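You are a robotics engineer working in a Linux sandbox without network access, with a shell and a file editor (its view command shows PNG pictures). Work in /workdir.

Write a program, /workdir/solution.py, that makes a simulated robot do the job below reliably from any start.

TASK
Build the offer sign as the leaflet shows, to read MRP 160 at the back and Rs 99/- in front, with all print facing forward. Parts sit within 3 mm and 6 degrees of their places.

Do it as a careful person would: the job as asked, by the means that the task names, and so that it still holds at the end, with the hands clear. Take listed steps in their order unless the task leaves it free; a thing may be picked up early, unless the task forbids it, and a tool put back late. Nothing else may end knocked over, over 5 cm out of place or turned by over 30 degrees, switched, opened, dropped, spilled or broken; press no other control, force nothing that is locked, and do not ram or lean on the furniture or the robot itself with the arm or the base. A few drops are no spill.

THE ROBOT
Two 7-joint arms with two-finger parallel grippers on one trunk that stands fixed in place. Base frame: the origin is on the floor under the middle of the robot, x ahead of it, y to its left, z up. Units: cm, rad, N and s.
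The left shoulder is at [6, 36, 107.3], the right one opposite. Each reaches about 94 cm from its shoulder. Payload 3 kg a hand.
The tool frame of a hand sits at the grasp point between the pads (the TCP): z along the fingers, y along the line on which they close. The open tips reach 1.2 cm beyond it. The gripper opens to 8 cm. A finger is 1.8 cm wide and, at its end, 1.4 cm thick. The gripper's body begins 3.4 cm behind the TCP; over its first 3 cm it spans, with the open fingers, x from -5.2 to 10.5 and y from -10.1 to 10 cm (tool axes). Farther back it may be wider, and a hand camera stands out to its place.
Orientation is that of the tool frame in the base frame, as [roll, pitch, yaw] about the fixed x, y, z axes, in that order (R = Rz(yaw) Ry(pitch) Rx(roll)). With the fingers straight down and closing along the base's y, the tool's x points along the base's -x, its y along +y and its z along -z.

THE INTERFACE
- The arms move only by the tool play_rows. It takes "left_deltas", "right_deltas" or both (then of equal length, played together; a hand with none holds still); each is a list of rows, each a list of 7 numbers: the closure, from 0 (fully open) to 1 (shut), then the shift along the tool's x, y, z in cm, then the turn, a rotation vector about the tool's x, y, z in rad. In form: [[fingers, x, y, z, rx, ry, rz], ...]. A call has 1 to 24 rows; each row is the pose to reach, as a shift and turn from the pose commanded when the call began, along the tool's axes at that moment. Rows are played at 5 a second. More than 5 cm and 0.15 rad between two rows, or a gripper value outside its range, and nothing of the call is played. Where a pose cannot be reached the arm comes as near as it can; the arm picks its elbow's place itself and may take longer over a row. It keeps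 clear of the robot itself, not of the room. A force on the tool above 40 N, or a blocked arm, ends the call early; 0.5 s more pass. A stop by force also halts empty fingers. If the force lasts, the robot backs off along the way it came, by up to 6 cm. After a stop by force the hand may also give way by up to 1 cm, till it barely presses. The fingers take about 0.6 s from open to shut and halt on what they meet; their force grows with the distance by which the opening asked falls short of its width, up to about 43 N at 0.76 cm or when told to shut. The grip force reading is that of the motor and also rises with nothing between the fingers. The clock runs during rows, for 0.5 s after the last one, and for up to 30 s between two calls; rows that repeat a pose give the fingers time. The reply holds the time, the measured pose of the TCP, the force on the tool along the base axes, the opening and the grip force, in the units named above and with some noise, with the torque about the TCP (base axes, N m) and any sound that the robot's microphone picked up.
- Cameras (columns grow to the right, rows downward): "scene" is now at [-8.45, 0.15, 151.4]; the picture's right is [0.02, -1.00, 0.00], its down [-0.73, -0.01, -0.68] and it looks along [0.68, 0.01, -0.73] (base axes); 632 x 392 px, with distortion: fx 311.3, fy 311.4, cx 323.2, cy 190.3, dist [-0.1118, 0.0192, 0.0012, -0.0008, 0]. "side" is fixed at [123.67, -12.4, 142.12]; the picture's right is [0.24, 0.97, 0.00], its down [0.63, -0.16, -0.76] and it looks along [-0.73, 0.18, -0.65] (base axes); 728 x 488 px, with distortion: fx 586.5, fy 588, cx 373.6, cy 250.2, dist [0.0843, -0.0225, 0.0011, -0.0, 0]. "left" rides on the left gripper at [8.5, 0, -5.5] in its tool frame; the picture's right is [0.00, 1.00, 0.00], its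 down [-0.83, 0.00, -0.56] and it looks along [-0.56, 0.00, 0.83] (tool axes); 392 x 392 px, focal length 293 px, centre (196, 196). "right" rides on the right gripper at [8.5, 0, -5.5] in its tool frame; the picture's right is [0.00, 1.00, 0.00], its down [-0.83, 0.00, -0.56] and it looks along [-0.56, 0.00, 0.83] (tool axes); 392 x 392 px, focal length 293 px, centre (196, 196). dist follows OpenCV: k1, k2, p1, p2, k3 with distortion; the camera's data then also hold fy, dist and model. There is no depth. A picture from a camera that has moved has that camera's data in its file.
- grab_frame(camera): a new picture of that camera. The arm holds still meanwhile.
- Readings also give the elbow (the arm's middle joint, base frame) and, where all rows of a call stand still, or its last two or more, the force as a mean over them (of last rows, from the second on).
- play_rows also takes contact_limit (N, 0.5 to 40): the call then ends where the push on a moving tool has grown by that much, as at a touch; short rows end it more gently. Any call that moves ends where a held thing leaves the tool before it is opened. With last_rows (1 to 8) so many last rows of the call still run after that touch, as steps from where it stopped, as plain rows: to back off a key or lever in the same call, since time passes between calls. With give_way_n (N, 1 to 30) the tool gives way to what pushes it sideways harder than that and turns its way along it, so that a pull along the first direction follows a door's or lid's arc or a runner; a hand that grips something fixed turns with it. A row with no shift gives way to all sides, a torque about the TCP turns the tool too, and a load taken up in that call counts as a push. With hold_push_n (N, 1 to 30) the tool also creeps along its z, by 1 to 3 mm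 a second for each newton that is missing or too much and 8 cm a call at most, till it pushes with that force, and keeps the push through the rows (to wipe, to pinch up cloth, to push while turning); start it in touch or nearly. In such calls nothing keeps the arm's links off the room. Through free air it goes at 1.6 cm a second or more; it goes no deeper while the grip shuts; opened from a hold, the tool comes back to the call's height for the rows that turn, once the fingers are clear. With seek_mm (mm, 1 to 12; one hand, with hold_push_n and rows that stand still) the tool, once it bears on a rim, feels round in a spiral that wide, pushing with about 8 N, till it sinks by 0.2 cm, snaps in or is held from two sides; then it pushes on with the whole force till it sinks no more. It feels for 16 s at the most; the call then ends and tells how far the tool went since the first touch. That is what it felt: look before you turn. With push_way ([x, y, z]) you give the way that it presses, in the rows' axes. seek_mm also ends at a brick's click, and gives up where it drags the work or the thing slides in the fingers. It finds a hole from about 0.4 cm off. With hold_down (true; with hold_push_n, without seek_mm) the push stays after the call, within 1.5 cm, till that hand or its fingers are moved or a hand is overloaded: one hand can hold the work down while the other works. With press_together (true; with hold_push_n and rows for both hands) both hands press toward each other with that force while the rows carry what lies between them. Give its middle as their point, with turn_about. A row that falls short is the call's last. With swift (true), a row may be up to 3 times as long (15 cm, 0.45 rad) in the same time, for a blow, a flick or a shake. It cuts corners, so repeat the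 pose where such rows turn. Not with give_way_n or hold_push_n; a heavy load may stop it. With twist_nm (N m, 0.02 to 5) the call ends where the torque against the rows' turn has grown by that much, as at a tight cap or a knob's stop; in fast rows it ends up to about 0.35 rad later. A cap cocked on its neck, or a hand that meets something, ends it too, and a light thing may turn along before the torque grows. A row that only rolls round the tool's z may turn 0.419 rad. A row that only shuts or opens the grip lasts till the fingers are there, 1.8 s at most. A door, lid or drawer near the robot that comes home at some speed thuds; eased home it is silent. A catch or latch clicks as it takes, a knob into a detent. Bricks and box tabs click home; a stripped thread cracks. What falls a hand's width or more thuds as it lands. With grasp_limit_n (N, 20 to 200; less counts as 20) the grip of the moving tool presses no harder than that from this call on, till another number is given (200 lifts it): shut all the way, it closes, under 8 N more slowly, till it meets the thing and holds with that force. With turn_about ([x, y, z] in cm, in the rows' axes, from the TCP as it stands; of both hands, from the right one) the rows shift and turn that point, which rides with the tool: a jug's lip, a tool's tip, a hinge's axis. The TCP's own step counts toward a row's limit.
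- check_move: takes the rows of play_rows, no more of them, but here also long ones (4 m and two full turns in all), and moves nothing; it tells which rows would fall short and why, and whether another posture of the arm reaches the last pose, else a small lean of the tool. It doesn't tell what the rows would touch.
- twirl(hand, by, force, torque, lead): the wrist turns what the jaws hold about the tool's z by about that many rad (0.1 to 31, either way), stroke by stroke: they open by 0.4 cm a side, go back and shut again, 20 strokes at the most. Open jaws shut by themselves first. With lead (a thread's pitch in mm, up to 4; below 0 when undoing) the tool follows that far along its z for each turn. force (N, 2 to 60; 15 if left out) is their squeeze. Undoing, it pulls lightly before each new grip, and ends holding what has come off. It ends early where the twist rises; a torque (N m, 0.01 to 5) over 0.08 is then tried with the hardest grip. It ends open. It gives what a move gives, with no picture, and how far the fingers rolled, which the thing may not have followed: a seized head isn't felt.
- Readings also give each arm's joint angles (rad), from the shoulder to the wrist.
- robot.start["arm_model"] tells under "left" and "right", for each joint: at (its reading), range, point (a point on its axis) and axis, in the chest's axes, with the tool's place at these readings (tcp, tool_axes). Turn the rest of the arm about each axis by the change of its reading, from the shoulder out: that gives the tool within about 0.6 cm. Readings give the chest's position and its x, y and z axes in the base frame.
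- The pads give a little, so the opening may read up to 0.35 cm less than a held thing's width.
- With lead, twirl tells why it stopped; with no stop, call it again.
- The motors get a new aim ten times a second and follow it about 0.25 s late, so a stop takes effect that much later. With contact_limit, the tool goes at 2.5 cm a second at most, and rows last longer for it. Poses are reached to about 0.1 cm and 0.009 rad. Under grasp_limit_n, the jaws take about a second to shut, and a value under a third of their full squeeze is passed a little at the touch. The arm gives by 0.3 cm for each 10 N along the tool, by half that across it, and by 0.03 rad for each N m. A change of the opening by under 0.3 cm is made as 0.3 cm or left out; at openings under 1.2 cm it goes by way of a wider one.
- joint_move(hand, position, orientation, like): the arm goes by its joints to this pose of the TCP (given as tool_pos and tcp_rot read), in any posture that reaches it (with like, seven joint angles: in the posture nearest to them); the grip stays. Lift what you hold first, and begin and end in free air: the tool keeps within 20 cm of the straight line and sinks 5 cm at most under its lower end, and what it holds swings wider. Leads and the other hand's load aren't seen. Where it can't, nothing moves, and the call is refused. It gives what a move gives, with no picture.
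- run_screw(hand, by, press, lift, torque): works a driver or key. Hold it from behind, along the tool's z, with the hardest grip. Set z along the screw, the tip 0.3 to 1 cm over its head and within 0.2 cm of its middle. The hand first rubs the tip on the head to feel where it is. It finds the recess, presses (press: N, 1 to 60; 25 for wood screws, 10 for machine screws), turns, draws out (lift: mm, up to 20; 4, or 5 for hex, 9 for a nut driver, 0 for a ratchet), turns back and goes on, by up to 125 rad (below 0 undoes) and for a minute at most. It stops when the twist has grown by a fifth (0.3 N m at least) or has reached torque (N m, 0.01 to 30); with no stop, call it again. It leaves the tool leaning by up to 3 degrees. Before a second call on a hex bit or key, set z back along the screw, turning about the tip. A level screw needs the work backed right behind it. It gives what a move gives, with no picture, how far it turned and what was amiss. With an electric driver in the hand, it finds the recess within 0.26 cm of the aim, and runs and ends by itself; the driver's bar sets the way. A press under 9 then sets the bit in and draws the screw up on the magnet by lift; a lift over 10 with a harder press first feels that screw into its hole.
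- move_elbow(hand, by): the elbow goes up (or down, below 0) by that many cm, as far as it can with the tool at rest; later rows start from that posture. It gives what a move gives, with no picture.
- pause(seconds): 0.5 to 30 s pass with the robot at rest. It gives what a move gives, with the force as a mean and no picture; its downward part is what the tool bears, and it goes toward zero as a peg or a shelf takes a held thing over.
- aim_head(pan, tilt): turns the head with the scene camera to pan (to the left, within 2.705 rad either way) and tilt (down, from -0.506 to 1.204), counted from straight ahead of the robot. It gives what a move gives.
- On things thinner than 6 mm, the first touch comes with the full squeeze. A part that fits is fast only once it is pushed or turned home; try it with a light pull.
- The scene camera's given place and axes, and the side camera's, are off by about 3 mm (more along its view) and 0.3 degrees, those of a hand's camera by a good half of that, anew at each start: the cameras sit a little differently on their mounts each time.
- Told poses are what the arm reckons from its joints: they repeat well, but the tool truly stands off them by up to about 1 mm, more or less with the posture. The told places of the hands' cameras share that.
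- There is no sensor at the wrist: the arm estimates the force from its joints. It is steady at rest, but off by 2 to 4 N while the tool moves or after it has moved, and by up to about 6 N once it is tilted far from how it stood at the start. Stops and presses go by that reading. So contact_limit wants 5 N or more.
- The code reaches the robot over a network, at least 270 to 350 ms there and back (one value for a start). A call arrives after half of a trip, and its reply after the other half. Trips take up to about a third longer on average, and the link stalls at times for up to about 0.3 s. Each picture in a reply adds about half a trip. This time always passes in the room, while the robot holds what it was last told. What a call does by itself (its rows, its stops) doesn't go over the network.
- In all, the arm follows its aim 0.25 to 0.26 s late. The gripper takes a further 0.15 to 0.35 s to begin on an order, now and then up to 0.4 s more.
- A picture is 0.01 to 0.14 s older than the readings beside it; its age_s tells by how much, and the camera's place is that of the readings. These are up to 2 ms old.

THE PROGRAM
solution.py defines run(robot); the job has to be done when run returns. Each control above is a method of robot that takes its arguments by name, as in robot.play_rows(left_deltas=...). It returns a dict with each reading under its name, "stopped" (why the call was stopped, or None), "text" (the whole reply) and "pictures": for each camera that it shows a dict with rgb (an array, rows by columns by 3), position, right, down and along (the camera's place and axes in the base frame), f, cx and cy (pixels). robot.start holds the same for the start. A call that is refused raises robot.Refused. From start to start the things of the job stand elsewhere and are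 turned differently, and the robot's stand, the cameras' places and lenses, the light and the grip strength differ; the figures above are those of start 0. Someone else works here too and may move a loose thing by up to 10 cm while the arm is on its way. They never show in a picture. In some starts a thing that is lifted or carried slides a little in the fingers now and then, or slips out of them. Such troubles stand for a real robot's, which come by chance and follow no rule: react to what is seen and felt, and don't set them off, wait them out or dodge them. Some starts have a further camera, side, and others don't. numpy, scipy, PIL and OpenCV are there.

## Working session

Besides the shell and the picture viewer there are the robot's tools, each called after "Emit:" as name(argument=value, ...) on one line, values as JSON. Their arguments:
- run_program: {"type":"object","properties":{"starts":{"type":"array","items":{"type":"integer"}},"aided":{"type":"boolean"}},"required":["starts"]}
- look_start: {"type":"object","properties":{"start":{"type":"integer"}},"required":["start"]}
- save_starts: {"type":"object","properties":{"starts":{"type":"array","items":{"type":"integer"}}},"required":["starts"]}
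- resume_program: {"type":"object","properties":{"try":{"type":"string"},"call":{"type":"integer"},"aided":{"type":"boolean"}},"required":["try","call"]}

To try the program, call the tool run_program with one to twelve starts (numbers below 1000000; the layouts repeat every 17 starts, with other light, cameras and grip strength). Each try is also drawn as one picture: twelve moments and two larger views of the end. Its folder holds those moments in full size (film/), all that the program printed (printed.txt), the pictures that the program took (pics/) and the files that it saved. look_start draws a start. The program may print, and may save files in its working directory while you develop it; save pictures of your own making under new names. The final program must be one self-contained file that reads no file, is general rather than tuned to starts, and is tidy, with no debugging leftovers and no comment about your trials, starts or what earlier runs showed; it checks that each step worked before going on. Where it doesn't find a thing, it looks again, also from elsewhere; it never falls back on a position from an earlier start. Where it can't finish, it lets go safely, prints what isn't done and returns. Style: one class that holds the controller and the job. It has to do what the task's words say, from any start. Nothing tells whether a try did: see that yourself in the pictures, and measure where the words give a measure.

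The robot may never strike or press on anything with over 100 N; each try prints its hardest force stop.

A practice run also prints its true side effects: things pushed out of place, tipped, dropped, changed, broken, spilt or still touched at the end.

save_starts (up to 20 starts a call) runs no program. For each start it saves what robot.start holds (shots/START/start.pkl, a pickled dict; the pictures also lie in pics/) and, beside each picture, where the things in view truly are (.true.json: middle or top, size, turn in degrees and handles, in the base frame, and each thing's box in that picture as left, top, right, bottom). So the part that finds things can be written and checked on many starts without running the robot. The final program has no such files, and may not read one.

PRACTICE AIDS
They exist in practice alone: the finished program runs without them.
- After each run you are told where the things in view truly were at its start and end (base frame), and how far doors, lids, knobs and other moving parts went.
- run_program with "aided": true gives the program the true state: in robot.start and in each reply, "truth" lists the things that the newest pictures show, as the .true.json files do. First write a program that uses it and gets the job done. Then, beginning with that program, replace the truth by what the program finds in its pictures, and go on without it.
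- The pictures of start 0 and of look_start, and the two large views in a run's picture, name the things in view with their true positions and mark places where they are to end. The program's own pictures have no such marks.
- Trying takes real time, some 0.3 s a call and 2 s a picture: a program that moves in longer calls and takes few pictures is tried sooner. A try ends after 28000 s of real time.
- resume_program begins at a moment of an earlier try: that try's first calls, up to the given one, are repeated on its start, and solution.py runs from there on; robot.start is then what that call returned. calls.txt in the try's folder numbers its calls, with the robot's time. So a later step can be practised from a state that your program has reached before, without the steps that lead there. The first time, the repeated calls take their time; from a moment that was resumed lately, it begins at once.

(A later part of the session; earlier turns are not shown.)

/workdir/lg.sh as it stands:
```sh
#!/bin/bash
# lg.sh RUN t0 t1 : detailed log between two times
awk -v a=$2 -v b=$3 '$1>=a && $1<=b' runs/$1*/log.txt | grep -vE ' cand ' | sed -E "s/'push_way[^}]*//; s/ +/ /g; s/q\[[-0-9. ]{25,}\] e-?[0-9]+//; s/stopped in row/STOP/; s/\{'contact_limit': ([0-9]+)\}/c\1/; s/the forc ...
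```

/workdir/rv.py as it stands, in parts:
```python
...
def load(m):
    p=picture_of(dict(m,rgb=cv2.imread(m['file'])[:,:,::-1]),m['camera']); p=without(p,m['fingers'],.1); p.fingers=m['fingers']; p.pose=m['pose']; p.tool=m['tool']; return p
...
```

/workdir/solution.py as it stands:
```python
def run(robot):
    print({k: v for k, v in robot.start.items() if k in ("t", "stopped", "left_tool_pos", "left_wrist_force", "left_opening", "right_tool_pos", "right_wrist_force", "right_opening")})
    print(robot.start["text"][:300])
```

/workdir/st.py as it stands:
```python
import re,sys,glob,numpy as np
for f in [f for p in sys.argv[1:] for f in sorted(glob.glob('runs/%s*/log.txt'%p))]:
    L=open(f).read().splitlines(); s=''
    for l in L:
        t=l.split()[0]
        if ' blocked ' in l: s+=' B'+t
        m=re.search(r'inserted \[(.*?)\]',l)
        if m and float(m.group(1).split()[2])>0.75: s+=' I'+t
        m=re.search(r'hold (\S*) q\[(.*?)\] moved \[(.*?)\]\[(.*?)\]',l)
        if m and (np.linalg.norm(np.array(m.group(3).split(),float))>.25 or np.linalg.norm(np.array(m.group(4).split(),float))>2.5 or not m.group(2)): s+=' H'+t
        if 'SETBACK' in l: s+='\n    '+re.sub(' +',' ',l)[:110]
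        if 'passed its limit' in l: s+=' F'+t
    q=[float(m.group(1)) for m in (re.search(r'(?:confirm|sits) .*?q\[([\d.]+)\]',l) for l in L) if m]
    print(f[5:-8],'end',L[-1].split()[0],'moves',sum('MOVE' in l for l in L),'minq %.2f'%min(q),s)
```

View /tmp/cmp.png

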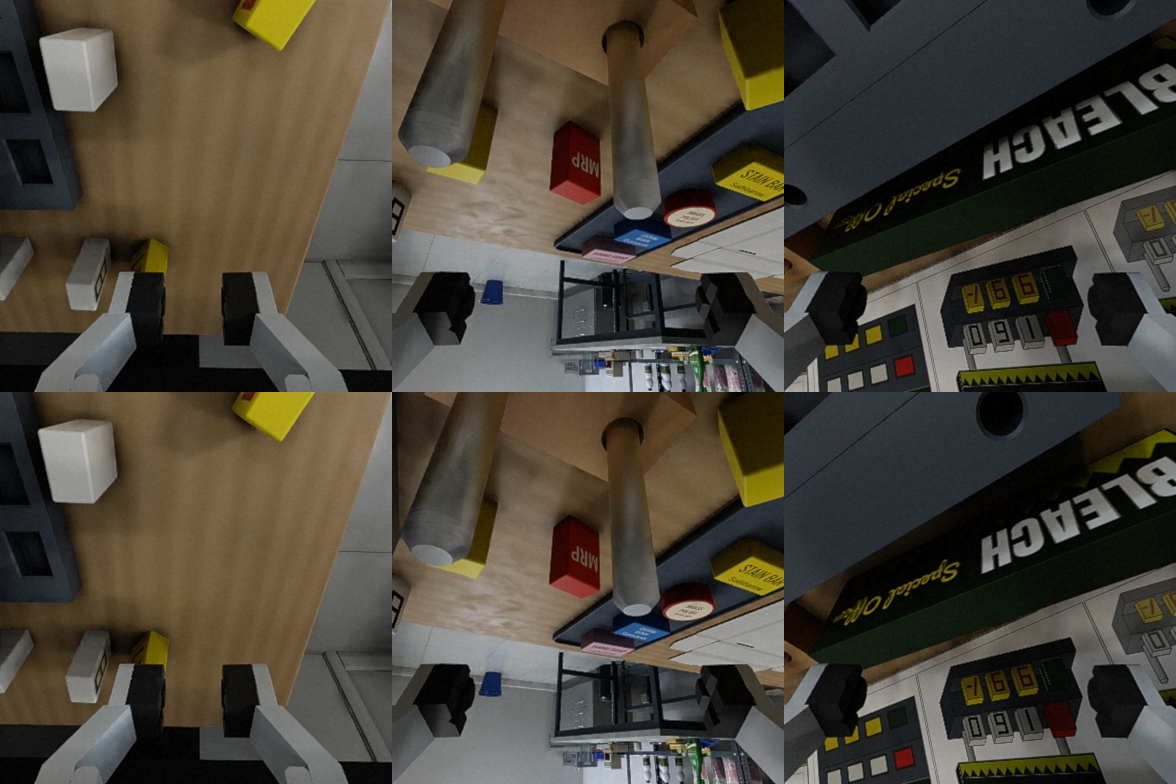

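Emit:
resume_program(try="037_start87", call=182)

```text
start 87: the program ran to its end; ended at 366 s after 0 calls; force stops 0; side effects: sign block1 is still touched; picture: runs/039_start87/film.png
truly, at the start (base frame, cm): sign base middle [63.6, 7.9, 76.9], turned 1.0 degrees; red word block middle [84.2, 9.5, 76.3], turned 166.0 degrees; white one block middle [62.5, -0.8, 76.3], turned 178.0 degrees; white six block middle [73.4, -4.8, 76.3], turned 122.0 degrees; white zero block middle [48.6, 8.2, 76.3], turned -89.0 degrees; green word block middle [44.6, 16.7, 76.3], turned -177.0 degrees; yellow nine block middle [65.3, -9.1, 76.3], turned 151.0 degrees; yellow nine block middle [48.1, -2.7, 76.3], turned 144.0 degrees; yellow stroke block middle [87.1, 20.6, 76.3], turned 56.0 degrees; sign post middle [76.8, 18.0, 79.3], turned -89.0 degrees; sign post middle [81.6, 18.1, 79.3], turned -89.0 degrees; sign header middle [60.3, 18.2, 77.1], turned -2.0 degrees; sign leaflet middle [66.1, 35.6, 87.3], turned 5.0 degrees; post holder middle [79.2, 18.1, 75.5], turned 91.0 degrees; white eight block middle [48.2, 1.5, 76.3], turned -4.0 degrees; yellow five block middle [77.5, 8.5, 76.3], turned -2.0 degrees
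truly, at the end (base frame, cm): sign base middle [60.8, 8.9, 76.9], turned 2.0 degrees; red word block middle [54.2, 9.0, 80.9], turned 2.0 degrees; white one block middle [58.5, 9.2, 80.9], turned 2.0 degrees; white six block middle [73.4, -4.8, 76.3], turned 122.0 degrees; white zero block middle [48.6, 8.2, 76.3], turned -89.0 degrees; green word block middle [44.6, 16.7, 76.3], turned -177.0 degrees; yellow nine block middle [65.3, -9.1, 76.3], turned 151.0 degrees; yellow nine block middle [48.1, -2.7, 76.3], turned 144.0 degrees; yellow stroke block middle [87.1, 20.6, 76.3], turned 56.0 degrees; sign post middle [76.8, 18.0, 79.3], turned -89.0 degrees; sign post middle [81.6, 18.1, 79.3], turned -89.0 degrees; sign header middle [60.3, 18.2, 77.1], turned -2.0 degrees; white eight block middle [48.2, 1.5, 76.3], turned -4.0 degrees; yellow five block middle [77.5, 8.5, 76.3], turned -2.0 degrees; post holder middle [79.2, 18.1, 75.5], turned 91.0 degrees; sign leaflet middle [66.1, 35.6, 87.3], turned 5.0 degrees
{'stopped': 'stopped in row 3 (left hand): it sank and bears again, or is held from two sides; the commanded pose is now the measured one', 't': 365.9, 'left_tool_pos': [58.38, 9.27, 82.34], 'left_wrist_force': [0.2, 0.6, -0.2], 'left_opening': 1.81, 'right_tool_pos': [34.09, -39.91, 112.04], 'right_wrist_force': [2.9, -3.8, 1.2], 'right_opening': 7.99}
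t: 365.9
left_tool_pos: [58.38, 9.27, 82.34]
left_tcp_rot: [-3.129, 0.012, -3.102]
left_wrist_force: [0.2, 0.6, -0.2]
left_mean force: [-0.69, 0.89, 5.99]
left_wrist_torque: [0.08, -0.02, 0.11]
left_opening: 1.81
left_grasp_force: 31.6
left_joint angles: [0.918, 0.552, -0.438, 2.07, 0.421, 0.586, 0.
```

Emit:
resume_program(try="037_start87", call=499)

```text
start 87: the program ran to its end; ended at 896 s after 0 calls; force stops 1, the hardest at 40 N; side effects: none; picture: runs/040_start87/film.png
truly, at the start (base frame, cm): sign base middle [63.6, 7.9, 76.9], turned 1.0 degrees; red word block middle [84.2, 9.5, 76.3], turned 166.0 degrees; white one block middle [62.5, -0.8, 76.3], turned 178.0 degrees; white six block middle [73.4, -4.8, 76.3], turned 122.0 degrees; white zero block middle [48.6, 8.2, 76.3], turned -89.0 degrees; green word block middle [44.6, 16.7, 76.3], turned -177.0 degrees; yellow nine block middle [65.3, -9.1, 76.3], turned 151.0 degrees; yellow nine block middle [48.1, -2.7, 76.3], turned 144.0 degrees; yellow stroke block middle [87.1, 20.6, 76.3], turned 56.0 degrees; sign post middle [76.8, 18.0, 79.3], turned -89.0 degrees; sign post middle [81.6, 18.1, 79.3], turned -89.0 degrees; sign header middle [60.3, 18.2, 77.1], turned -2.0 degrees; sign leaflet middle [66.1, 35.6, 87.3], turned 5.0 degrees; post holder middle [79.2, 18.1, 75.5], turned 91.0 degrees; white eight block middle [48.2, 1.5, 76.3], turned -4.0 degrees; yellow five block middle [77.5, 8.5, 76.3], turned -2.0 degrees
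truly, at the end (base frame, cm): sign base middle [60.8, 8.8, 76.9], turned 2.0 degrees; red word block middle [54.2, 9.0, 80.9], turned 2.0 degrees; white one block middle [58.5, 9.2, 80.9], turned 2.0 degrees; white six block middle [63.0, 9.4, 80.9], turned 2.0 degrees; white zero block middle [67.3, 9.6, 80.9], turned 2.0 degrees; green word block middle [54.3, 4.5, 77.1], turned 2.0 degrees; yellow nine block middle [58.7, 4.6, 77.1], turned 2.0 degrees; yellow nine block middle [63.1, 4.9, 77.1], turned 3.0 degrees; yellow stroke block middle [67.5, 5.0, 77.1], turned 2.0 degrees; sign post middle [53.6, 12.9, 81.5], turned 16.0 degrees; sign post middle [67.6, 13.4, 81.5], turned 89.0 degrees; sign header middle [60.5, 13.2, 87.6], turned 2.0 degrees; sign leaflet middle [66.1, 35.6, 87.3], turned 5.0 degrees; white eight block middle [48.2, 1.5, 76.3], turned -4.0 degrees
{'stopped': None, 't': 895.6, 'left_tool_pos': [61.02, 35.07, 123.96], 'left_wrist_force': [1.0, 1.4, -1.1], 'left_opening': 7.99, 'right_tool_pos': [37.01, -29.23, 106.09], 'right_wrist_force': [2.3, -2.0, 0.4], 'right_opening': 7.95}
t: 895.6
left_tool_pos: [61.02, 35.07, 123.96]
left_tcp_rot: [-3.14, 0.002, 1.574]
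left_wrist_force: [1.0, 1.4, -1.1]
left_wrist_torque: [-0.2, 0.08, 0.12]
left_opening: 7.99
left_grasp_force: 0.1
left_joint angles: [0.401, -0.03, -0.379, 1.667, -0.009, 1.503, -1.543]
left_elbow: [13.41, 36.19, 139.
```

```bash
cd /workdir && cat runs/039_start87/calls.txt | tail -3; ls runs/039_start87 runs/037_start87/film; grep -n "F\[" runs/038_start87/log.txt | grep -E "seek" | cut -c1-220; python st.py 038
```

```text
180 357.9 s play_rows
181 359.8 s play_rows
182 365.9 s play_rows
runs/037_start87/film:
00_0s.png
01_35s.png
02_58s.png
03_108s.png
04_155s.png
05_211s.png
06_299s.png
07_372s.png
08_513s.png
09_704s.png
10_785s.png
11_898s.png

runs/039_start87:
calls.txt
film
film.png
printed.txt
solution.py
176: 231.6   . play l 3 {'hold_push_n': 8, 'seek_mm': 3, 'push_way': [0.17538992315266777, 0.0002775554761301196, 0.9844990085416306]} [56.92 8.20 83.17] o1.74 g33 F[-0 1 1] q[0.3 0.5 0.2 2.0 -0.0 0.8 -2.6] e28 stopped i
245: 311.0   . play l 3 {'hold_push_n': 8, 'seek_mm': 3, 'push_way': [-0.0013749399354937432, -0.0019714745132004305, 0.9999971114100361]} [65.26 8.40 82.49] o1.81 g32 F[12 2 5] q[0.0 0.7 0.4 1.8 -0.4 0.7 -2.4] e31  
390: 467.2   . play r 3 {'hold_push_n': 8, 'seek_mm': 3, 'push_way': [-0.00011555285079358271, -0.006087377434641824, 0.9999814650699822]} [61.30 3.51 79.76] o1.74 g32 F[0 -3 2] q[0.2 0.8 0.4 1.7 -0.4 0.7 -2.3] e-26 stop
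432: 515.0   . play r 3 {'hold_push_n': 8, 'seek_mm': 3, 'push_way': [-0.001318016017862659, -0.005473124316505366, 0.9999841537464446]} [65.72 3.75 79.78] o1.74 g32 F[2 -2 2] q[0.4 0.9 0.2 1.5 -0.2 0.8 -2.5] e-23 stoppe
038_start82 end 635.9 moves 12 minq 0.86  B142.8 B231.6 B269.3 B345.1 B383.9
038_start83 end 993.4 moves 17 minq 0.00 
     184.3 SETBACK the part slipped out of the fingers <- put/put/travel H339.2 B548.9
038_start87 end 812.8 moves 13 minq 0.85  B228.1 B293.6 B463.5 B511.8
038_start88 end 582.5 moves 12 minq 0.78 
```

```bash
cd /workdir && ./lg.sh 038_start87 222 240 200; ./lg.sh 038_start87 288 316 200;  ./lg.sh 038_start87 458 475 200
```

```text
 222.7 l 9 [57.14 8.21 86.63] o1.74 g32 F[1 0 1]  
 222.7 pic 26
 222.7 hold MRP q[0.90] moved [0.01 0.00 0.00][0.0 -0.1 0.0] err [-0.10 0.01 -0.09] yaw 0.7 tilt 0.1/0
 222.7 base q[0.95] moved [-0.02 -0.02 -0.01][0.0 0.0 -0.0] err [0.02 0.01 0.01] yaw 0.6 tilt 0.0/0
 224.7 l 2 c10 [57.01 8.19 84.92] o1.74 g32 F[-0 1 1]  
 224.7 pic 27
 224.7 hold MRP q[0.88] moved [0.01 0.00 0.01][-0.0 -0.1 -0.0] err [-0.10 -0.00 -0.08] yaw 0.5 tilt 0.1/0
 224.7 base q[0.93] moved [-0.00 -0.04 0.01][0.0 0.0 -0.1] err [0.05 -0.00 0.03] yaw 0.5 tilt 0.0/0
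 226.2 l 1 c10 [57.12 8.22 84.95] o1.74 g33 F[-0 2 1]  
 228.1 l 6 c10 [57.05 8.16 84.23] o1.74 g32 F[-2 2 0]  STOP 5 (left hand): touch
 228.1 blocked [-0.01 -0.01 0.98]
 231.6 l 3 {'hold_push_n': 8, 'seek_mm': 3, } [56.92 8.20 83.17] o1.74 g33 F[-0 1 1]  STOP 3 (left hand): it sank and bears again, or is held from 
 231.6 inserted [-0.14 0.03 -0.08] [-0.10]
 233.4 l 3 [56.91 8.20 83.16] o3.14 g0 F[-1 1 1]  
 235.4 l 6 [56.90 8.27 89.13] o3.14 g0 F[0 -1 -0]  
 235.4 pic 28
 235.4 base q[0.93] moved [-0.01 -0.02 -0.01][0.0 0.0 -0.1] err [0.04 0.01 0.01] yaw 0.5 tilt 0.0/0
 235.4 sits MRP q[1.00] moved [0.00 0.03 0.01][0.1 0.0 0.2] err [0.03 0.02 0.02] yaw 0.7 tilt 0.1/0
 235.4 MOVE 1 left to slot w1.8/1.8 cost 1.2 lean 0->0
 237.7 l 3 [62.56 -0.73 86.18] o2.83 g0 F[-0 2 -1]  
 239.3 l 1 c10 [62.64 -0.70 84.12] o2.83 g0 F[-0 1 0]  
 239.3 pic 29
 239.3 base q[0.96] moved [-0.01 -0.01 0.02][-0.0 0.0 -0.1] err [0.02 0.00 0.04] yaw 0.4 tilt 0.0/0
 239.3 confirm 1 q[1.00] moved [-0.07 -0.04 0.00][0.0 0.0 0.5] err [0.01 0.06 0.03] yaw 1.3 tilt 0.0/0
 289.5 l 2 c10 [65.77 8.41 84.01] o1.81 g32 F[0 -1 0]  
 289.5 pic 41
 289.5 hold 6 q[0.97] moved [0.01 0.00 0.01][-0.0 -0.0 -0.0] err [-0.08 0.03 0.02] yaw 0.3 tilt 0.1/0
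 289.5 base q[0.92] moved [-0.03 -0.01 -0.00][0.0 0.0 0.0] err [-0.01 -0.00 0.02] yaw 0.6 tilt 0.0/0
 291.0 l 1 c10 [65.77 8.42 84.02] o1.81 g32 F[0 -1 0]  
 293.6 l 7 c10 [65.69 8.48 82.55] o1.81 g32 F[-1 -0 0]  STOP 7 (left hand): touch
 293.6 blocked [-0.02 0.08 0.27]
 311.0 l 3 {'hold_push_n': 8, 'seek_mm': 3, } [65.26 8.40 82.49] o1.81 g32 F[12 2 5]  
 311.0 inserted [-0.45 -0.00 0.21] [-0.10]
 313.1 l 3 [65.25 8.39 82.48] o3.21 g0 F[-1 0 -1]  
 315.1 l 6 [64.75 8.21 87.96] o3.21 g0 F[-1 1 -2]  
 315.1 pic 42
 315.1 base q[0.98] moved [-0.18 -0.02 0.01][-0.0 0.0 -0.0] err [0.03 0.09 0.03] yaw 0.5 tilt 0.0/0
 315.1 sits 6 q[1.00] moved [-0.00 0.03 0.12][-0.0 0.1 0.3] err [0.12 0.03 0.15] yaw -0.2 tilt 0.1/0
 315.1 MOVE 0 right to table [57.0 -3.0 76.3] w2.8/2.8 cost 4.3 lean 0->0
 458.4 r 1 c10 [61.48 3.72 82.78] o1.74 g32 F[2 -3 2]  
 458.4 pic 67
 458.4 hold 9 q[0.97] moved [0.01 -0.00 0.00][-0.0 -0.0 -0.0] err [-0.02 0.04 -0.12] yaw 0.3 tilt 0.1/0
 458.4 base q[0.99] moved [-0.00 -0.01 0.02][-0.0 -0.0 0.0] err [0.04 0.12 0.04] yaw 0.5 tilt 0.0/0
 460.4 r 2 c10 [61.38 3.70 81.09] o1.74 g32 F[1 -3 2]  
 460.4 pic 68
 460.4 hold 9 q[0.94] moved [0.00 -0.00 0.01][0.0 -0.0 -0.0] err [-0.02 0.09 -0.11] yaw -0.2 tilt 0.1/0
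 460.4 base q[0.95] moved [0.00 -0.01 0.01][0.0 -0.0 -0.1] err [0.04 0.12 0.04] yaw 0.4 tilt 0.0/0
 461.9 r 1 c10 [61.42 3.71 81.13] o1.74 g32 F[1 -3 2]  
 463.5 r 4 c10 [61.48 3.75 80.40] o1.74 g33 F[-1 -6 8]  
 463.5 blocked [0.03 0.02 0.96]
 467.2 r 3 {'hold_push_n': 8, 'seek_mm': 3, } [61.30 3.51 79.76] o1.74 g32 F[0 -3 2]  STOP 3 (right hand): it sank and bears again, or is held fro 
 468.2 r 1 [61.29 3.56 79.97] o1.74 g32 F[0 -3 2]  
 468.2 inserted [-0.16 -0.17 0.53] [0.60]
 470.0 r 3 [61.30 3.56 79.98] o2.23 g0 F[0 -3 2]  
 472.0 r 6 [61.32 3.56 86.00] o2.23 g0 F[1 -3 2]  
 472.0 pic 69
 472.0 base q[0.95] moved [0.01 -0.01 0.03][-0.0 -0.0 0.1] err [0.06 0.12 0.05] yaw -0.5 tilt 0.0/0
 472.0 sits 9 q[0.97] moved [-0.02 -0.03 0.01][0.2 0.1 0.0] err [0.05 0.09 0.06] yaw 0.5 tilt 0.2/0
 472.0 MOVE 9 right to slot w1.8/1.8 cost 4.6 lean 0->0
 474.4 r 0 elbow [61.34 3.58 86.03] o2.23 g0 F[1 -2 2]  
```

Emit:
resume_program(try="037_start87", call=305)

```text
start 87: the program ran to its end; ended at 568 s after 0 calls; force stops 1, the hardest at 40 N; side effects: none; picture: runs/041_start87/film.png
truly, at the start (base frame, cm): sign base middle [63.6, 7.9, 76.9], turned 1.0 degrees; red word block middle [84.2, 9.5, 76.3], turned 166.0 degrees; white one block middle [62.5, -0.8, 76.3], turned 178.0 degrees; white six block middle [73.4, -4.8, 76.3], turned 122.0 degrees; white zero block middle [48.6, 8.2, 76.3], turned -89.0 degrees; green word block middle [44.6, 16.7, 76.3], turned -177.0 degrees; yellow nine block middle [65.3, -9.1, 76.3], turned 151.0 degrees; yellow nine block middle [48.1, -2.7, 76.3], turned 144.0 degrees; yellow stroke block middle [87.1, 20.6, 76.3], turned 56.0 degrees; sign post middle [76.8, 18.0, 79.3], turned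 -89.0 degrees; sign post middle [81.6, 18.1, 79.3], turned -89.0 degrees; sign header middle [60.3, 18.2, 77.1], turned -2.0 degrees; sign leaflet middle [66.1, 35.6, 87.3], turned 5.0 degrees; post holder middle [79.2, 18.1, 75.5], turned 91.0 degrees; white eight block middle [48.2, 1.5, 76.3], turned -4.0 degrees; yellow five block middle [77.5, 8.5, 76.3], turned -2.0 degrees
truly, at the end (base frame, cm): sign base middle [60.8, 8.8, 76.9], turned 2.0 degrees; red word block middle [54.2, 9.0, 80.9], turned 2.0 degrees; white one block middle [58.5, 9.2, 80.9], turned 2.0 degrees; white six block middle [63.0, 9.4, 80.9], turned 2.0 degrees; green word block middle [54.3, 4.5, 77.1], turned 2.0 degrees; yellow nine block middle [58.7, 4.6, 77.1], turned 2.0 degrees; yellow nine block middle [48.1, -2.7, 76.3], turned 144.0 degrees; yellow stroke block middle [87.1, 20.6, 76.3], turned 56.0 degrees; sign post middle [76.8, 18.0, 79.3], turned -89.0 degrees; sign post middle [81.6, 18.1, 79.3], turned -89.0 degrees; sign header middle [60.3, 18.2, 77.1], turned -2.0 degrees; white eight block middle [48.2, 1.5, 76.3], turned -4.0 degrees; yellow five block middle [77.5, 8.5, 76.3], turned -2.0 degrees; post holder middle [79.2, 18.1, 75.5], turned 91.0 degrees; sign leaflet middle [66.1, 35.6, 87.3], turned 5.0 degrees; polish tin middle [97.0, 7.2, 75.3], turned 10.0 degrees
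{'stopped': None, 't': 568.3, 'left_tool_pos': [61.08, 34.92, 124.03], 'left_wrist_force': [-0.6, 0.3, -0.5], 'left_opening': 3.21, 'right_tool_pos': [58.61, 4.63, 79.93], 'right_wrist_force': [2.3, -2.4, 2.0], 'right_opening': 2.23}
t: 568.3
left_tool_pos: [61.08, 34.92, 124.03]
left_tcp_rot: [3.14, -0.002, 1.572]
left_wrist_force: [-0.6, 0.3, -0.5]
left_mean force: [-0.63, 0.27, -0.45]
left_wrist_torque: [-0.01, -0.05, 0.02]
left_opening: 3.21
left_grasp_force: 0.1
left_joint angles: [0.096, -0.026, -0.075, 1.665, -0.003, 1.50
```

Emit:
resume_program(try="037_start87", call=303)

```text
start 87: the program ran to its end; ended at 566 s after 0 calls; force stops 1, the hardest at 40 N; side effects: sign block5 is still touched; picture: runs/042_start87/film.png
truly, at the start (base frame, cm): sign base middle [63.6, 7.9, 76.9], turned 1.0 degrees; red word block middle [84.2, 9.5, 76.3], turned 166.0 degrees; white one block middle [62.5, -0.8, 76.3], turned 178.0 degrees; white six block middle [73.4, -4.8, 76.3], turned 122.0 degrees; white zero block middle [48.6, 8.2, 76.3], turned -89.0 degrees; green word block middle [44.6, 16.7, 76.3], turned -177.0 degrees; yellow nine block middle [65.3, -9.1, 76.3], turned 151.0 degrees; yellow nine block middle [48.1, -2.7, 76.3], turned 144.0 degrees; yellow stroke block middle [87.1, 20.6, 76.3], turned 56.0 degrees; sign post middle [76.8, 18.0, 79.3], turned -89.0 degrees; sign post middle [81.6, 18.1, 79.3], turned -89.0 degrees; sign header middle [60.3, 18.2, 77.1], turned -2.0 degrees; sign leaflet middle [66.1, 35.6, 87.3], turned 5.0 degrees; post holder middle [79.2, 18.1, 75.5], turned 91.0 degrees; white eight block middle [48.2, 1.5, 76.3], turned -4.0 degrees; yellow five block middle [77.5, 8.5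, 76.3], turned -2.0 degrees
truly, at the end (base frame, cm): sign base middle [60.8, 8.8, 76.9], turned 2.0 degrees; red word block middle [54.2, 9.0, 80.9], turned 2.0 degrees; white one block middle [58.5, 9.2, 80.9], turned 2.0 degrees; white six block middle [63.0, 9.4, 80.9], turned 2.0 degrees; green word block middle [54.3, 4.5, 77.1], turned 2.0 degrees; yellow nine block middle [58.7, 4.6, 77.6], turned 2.0 degrees; yellow nine block middle [48.1, -2.7, 76.3], turned 144.0 degrees; yellow stroke block middle [87.1, 20.6, 76.3], turned 56.0 degrees; sign post middle [76.8, 18.0, 79.3], turned -89.0 degrees; sign post middle [81.6, 18.1, 79.3], turned -89.0 degrees; sign header middle [60.3, 18.2, 77.1], turned -2.0 degrees; white eight block middle [48.2, 1.5, 76.3], turned -4.0 degrees; yellow five block middle [77.5, 8.5, 76.3], turned -2.0 degrees; post holder middle [79.2, 18.1, 75.5], turned 91.0 degrees; sign leaflet middle [66.1, 35.6, 87.3], turned 5.0 degrees; polish tin middle [97.0, 7.2, 75.3], turned 10.0 degrees
{'stopped': 'stopped in row 3 (right hand): the force on the tool passed its limit at 40 N (the readings are from after the stop); the commanded pose is now the measured one', 't': 565.5, 'left_tool_pos': [61.08, 34.91, 124.03], 'left_wrist_force': [-0.6, 0.2, -0.5], 'left_opening': 3.21, 'right_tool_pos': [58.61, 4.65, 79.84], 'right_wrist_force': [2.9, -2.1, 2.2], 'right_opening': 1.74}
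t: 565.5
left_tool_pos: [61.08, 34.91, 124.03]
left_tcp_rot: [3.14, 0.0, 1.572]
left_wrist_force: [-0.6, 0.2, -0.5]
left_mean force: [-0.75, 0.23, 0.58]
left_wrist_torque: [-0.02, -0.07, -0.02]
left_opening: 3.21
left_grasp_force: 0.1
left_joint angles: [0.096, -0.026, -0.075, 1.665, -0.003, 1.501,
```

```bash
cd /workdir && cp final_v2.py solution.py && cat > surv.py <<'EOF'
import sys,glob,json,os
for d in sys.argv[1:]:
    for run in sorted(glob.glob(f'runs/{d}*')):
        fs=sorted(glob.glob(run+'/pics/*.json'))
        fs=[f for f in fs if 'true' not in f and not os.path.basename(f).startswith('000') and 'scene' not in f]
        calls=[l.split() for l in open(run+'/calls.txt') if 'grab' in l][1:]
        hi=[json.load(open(f))['position'][2]>104 for f in fs]
        out=[]
        for i in range(1,len(fs)-4):
            if all(hi[i:i+5]) and not hi[i-1]:
                out.append(f"{os.path.basename(fs[i-1])[:-5]}(call {calls[i-1][0]}, {calls[i-1][1]}s)|{os.path.basename(fs[i])[:-5]}(call {calls[i][0]})")
        print(run[5:],out)
EOF
python surv.py 037_start82 037_start83 037_start88 037_start89; ls runs/037_start88/pics/*.png | sed 's/.*\///; s/.png//' | head -60| tr '\n' ' '
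```

```text
037_start82 ['139_left(call 113, 205.1s)|146_left(call 119)', '464_left(call 417, 706.7s)|472_left(call 424)', '511_right(call 461, 804.4s)|515_right(call 465)', '598_right(call 545, 973.3s)|603_right(call 550)']
037_start83 ['135_right(call 110, 214.0s)|141_right(call 115)', '345_left(call 302, 587.3s)|351_left(call 308)', '398_right(call 352, 694.0s)|405_right(call 359)', '627_left(call 572, 1105.2s)|632_left(call 577)']
037_start88 ['089_left(call 71, 136.7s)|095_left(call 76)', '441_right(call 395, 652.8s)|449_right(call 402)']
037_start89 ['135_right(call 110, 208.8s)|142_right(call 116)', '473_right(call 425, 738.6s)|477_right(call 429)']
000_left 000_right 000_scene 000_side 007_scene 009_right 012_right 016_right 021_right 024_right 028_right 034_left 038_left 041_left 045_left 050_left 057_left 061_left 066_left 068_left 071_left 074_left 079_left 083_left 089_left 095_left 099_left 101_left 107_left 112_left 118_right 121_right 124_right 129_right 133_right 136_right 146_left 148_left 150_left 153_left 156_left 158_left 163_left 167_left 169_left 171_left 174_left 178_left 180_left 185_left 188_left 191_left 193_left 196_left 201_left 203_left 208_left 216_right 218_right 220_right 
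```

```bash
cd /workdir && cat > mont.py <<'EOF'
import sys,cv2,numpy as np
ims=[]
for a in sys.argv[2:]:
    r,n=a.split(':'); im=cv2.resize(cv2.imread(f'runs/{r}/pics/{n}.png'),(300,300),interpolation=cv2.INTER_AREA)
    cv2.putText(im,r[-2:]+' '+n,(3,14),0,0.5,(0,255,255),1); ims.append(im)
c=int(sys.argv[1])
while len(ims)%c: ims.append(np.zeros((300,300,3),np.uint8))
cv2.imwrite('/tmp/m.png',np.vstack([np.hstack(ims[i:i+c]) for i in range(0,len(ims),c)]))
EOF
python mont.py 4 037_start88:{045_left,050_left,057_left,061_left,066_left,068_left,071_left,074_left,079_left,083_left,089_left,095_left}; sed -n 36,76p runs/037_start88/calls.txt | awk '{printf "%s:%s%s ", $1, $2, substr($4,1,1)}'
```

```text
36:62.4g 37:64.8p 38:65.9m 39:68.2p 40:68.4g 41:85.0m 42:87.4p 43:89.8p 44:92.0p 45:92.3g 46:95.2p 47:97.6p 48:97.9g 49:101.7p 50:103.9p 51:105.5p 52:105.8g 53:108.4p 54:108.7g 55:110.7p 56:111.0g 57:113.0p 58:114.2p 59:114.5g 60:117.5p 61:119.9p 62:122.5p 63:122.8g 64:126.1p 65:129.3p 66:129.6g 67:131.0p 68:132.8p 69:134.4p 70:136.4p 71:136.7g 72:138.7p 73:140.7p 74:142.9p 75:145.1p 76:145.4g 
```

View /tmp/m.png

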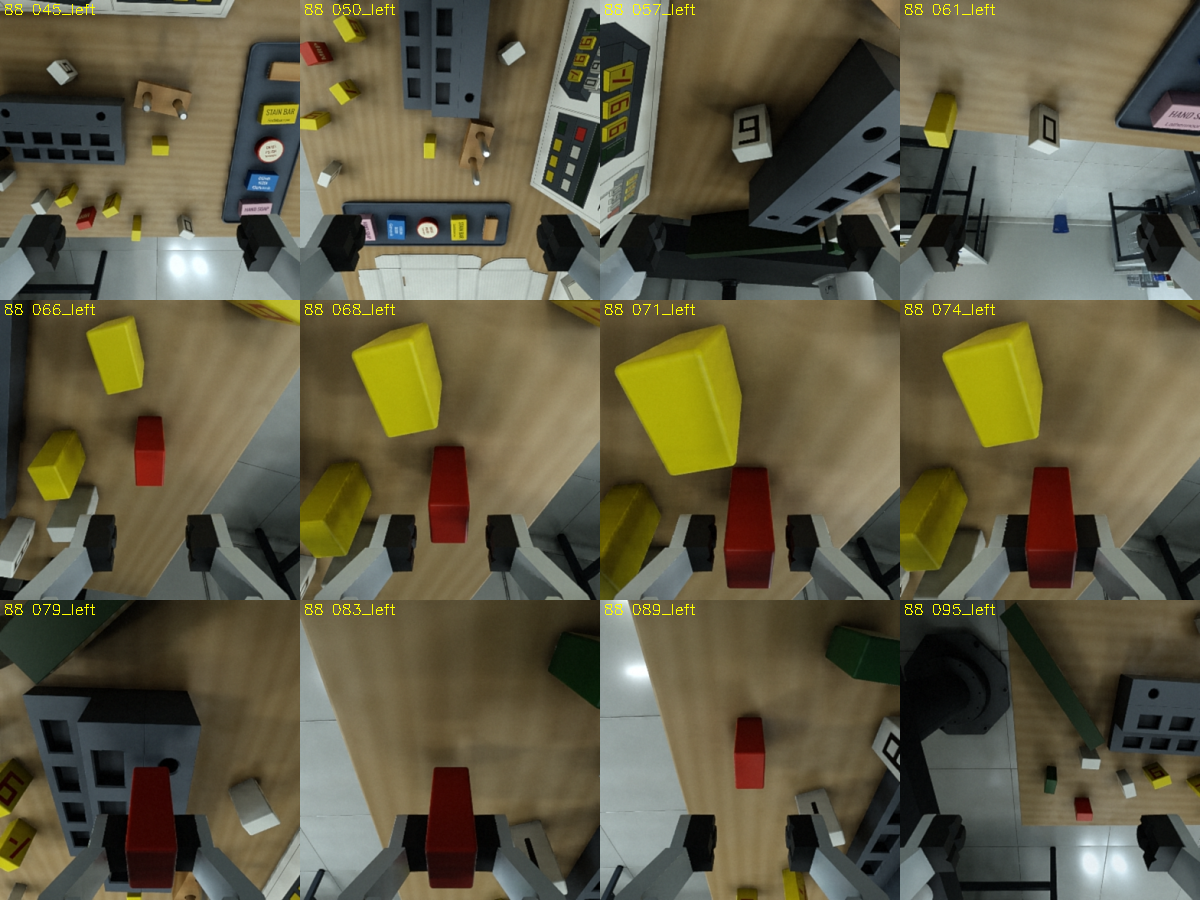

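```bash
cd /workdir && ls runs/037_start82/pics/*.png | sed 's/.*\///; s/.png//' | awk -F_ '$1>=455 && $1<=560' | tr '\n' ' '; echo; ls runs/037_start83/pics/*.png | sed 's/.*\///; s/.png//' | awk -F_ '$1>=335 && $1<=470' | tr '\n' ' '
```

```text
457_left 459_left 461_left 464_left 472_left 475_left 477_left 481_left 484_left 489_right 492_right 495_right 499_right 502_right 505_right 511_right 515_right 517_right 520_right 523_right 526_right 530_right 536_left 539_left 541_left 544_left 548_left 556_right 558_right 560_right 
338_left 340_left 342_left 345_left 351_left 354_left 357_left 362_left 366_left 372_right 374_right 378_right 382_right 385_right 388_right 393_right 395_right 398_right 405_right 407_right 410_right 415_right 418_right 422_right 428_left 431_left 433_left 437_left 440_left 445_left 452_right 454_right 456_right 459_right 463_right 468_right 
```

```bash
cd /workdir && python mont.py 4 037_start82:{464_left,475_left,492_right,511_right,517_right,556_right} 037_start83:{393_right,395_right,398_right,407_right,452_right,456_right}
```

```text
(no output)
```

View /tmp/m.png

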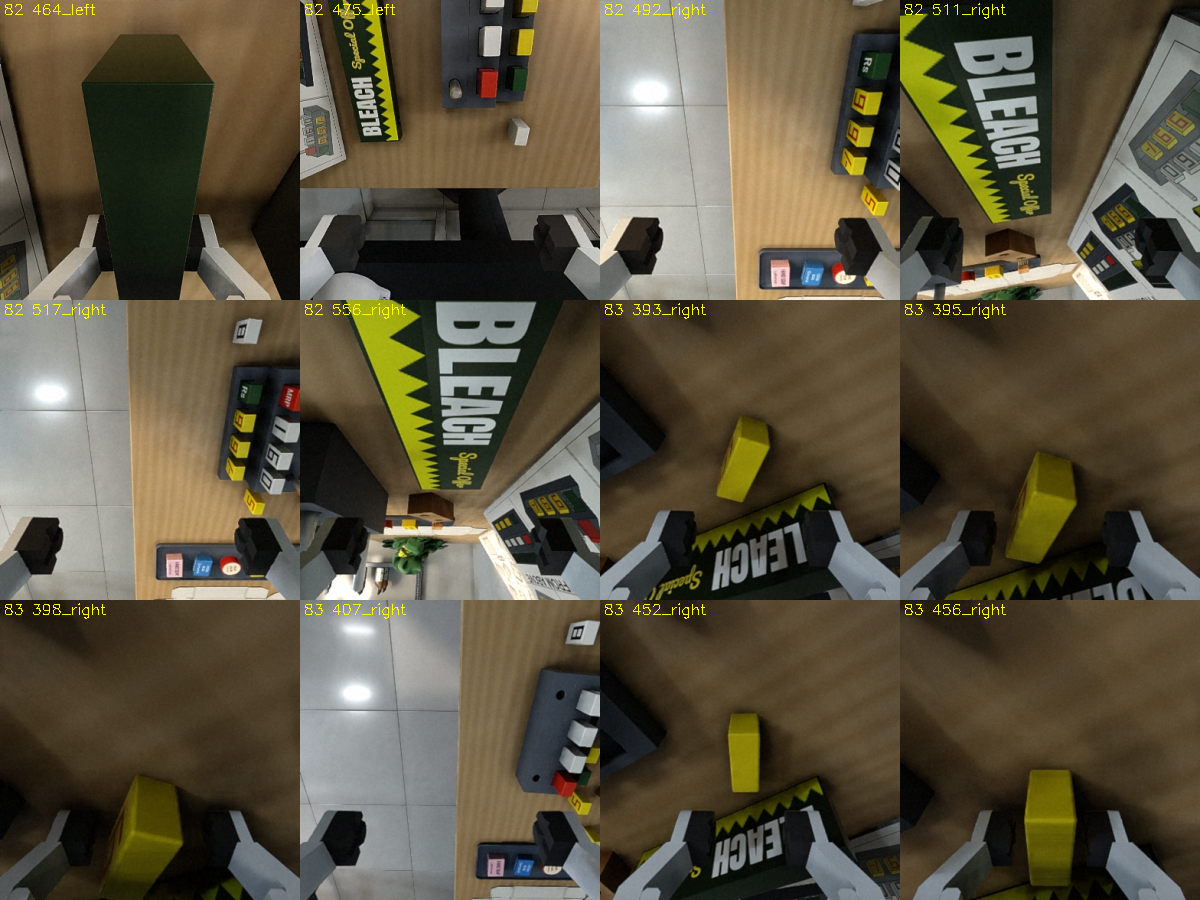

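```bash
cd /workdir && cmp solution.py final_v2.py && echo same
```

```text
same
```

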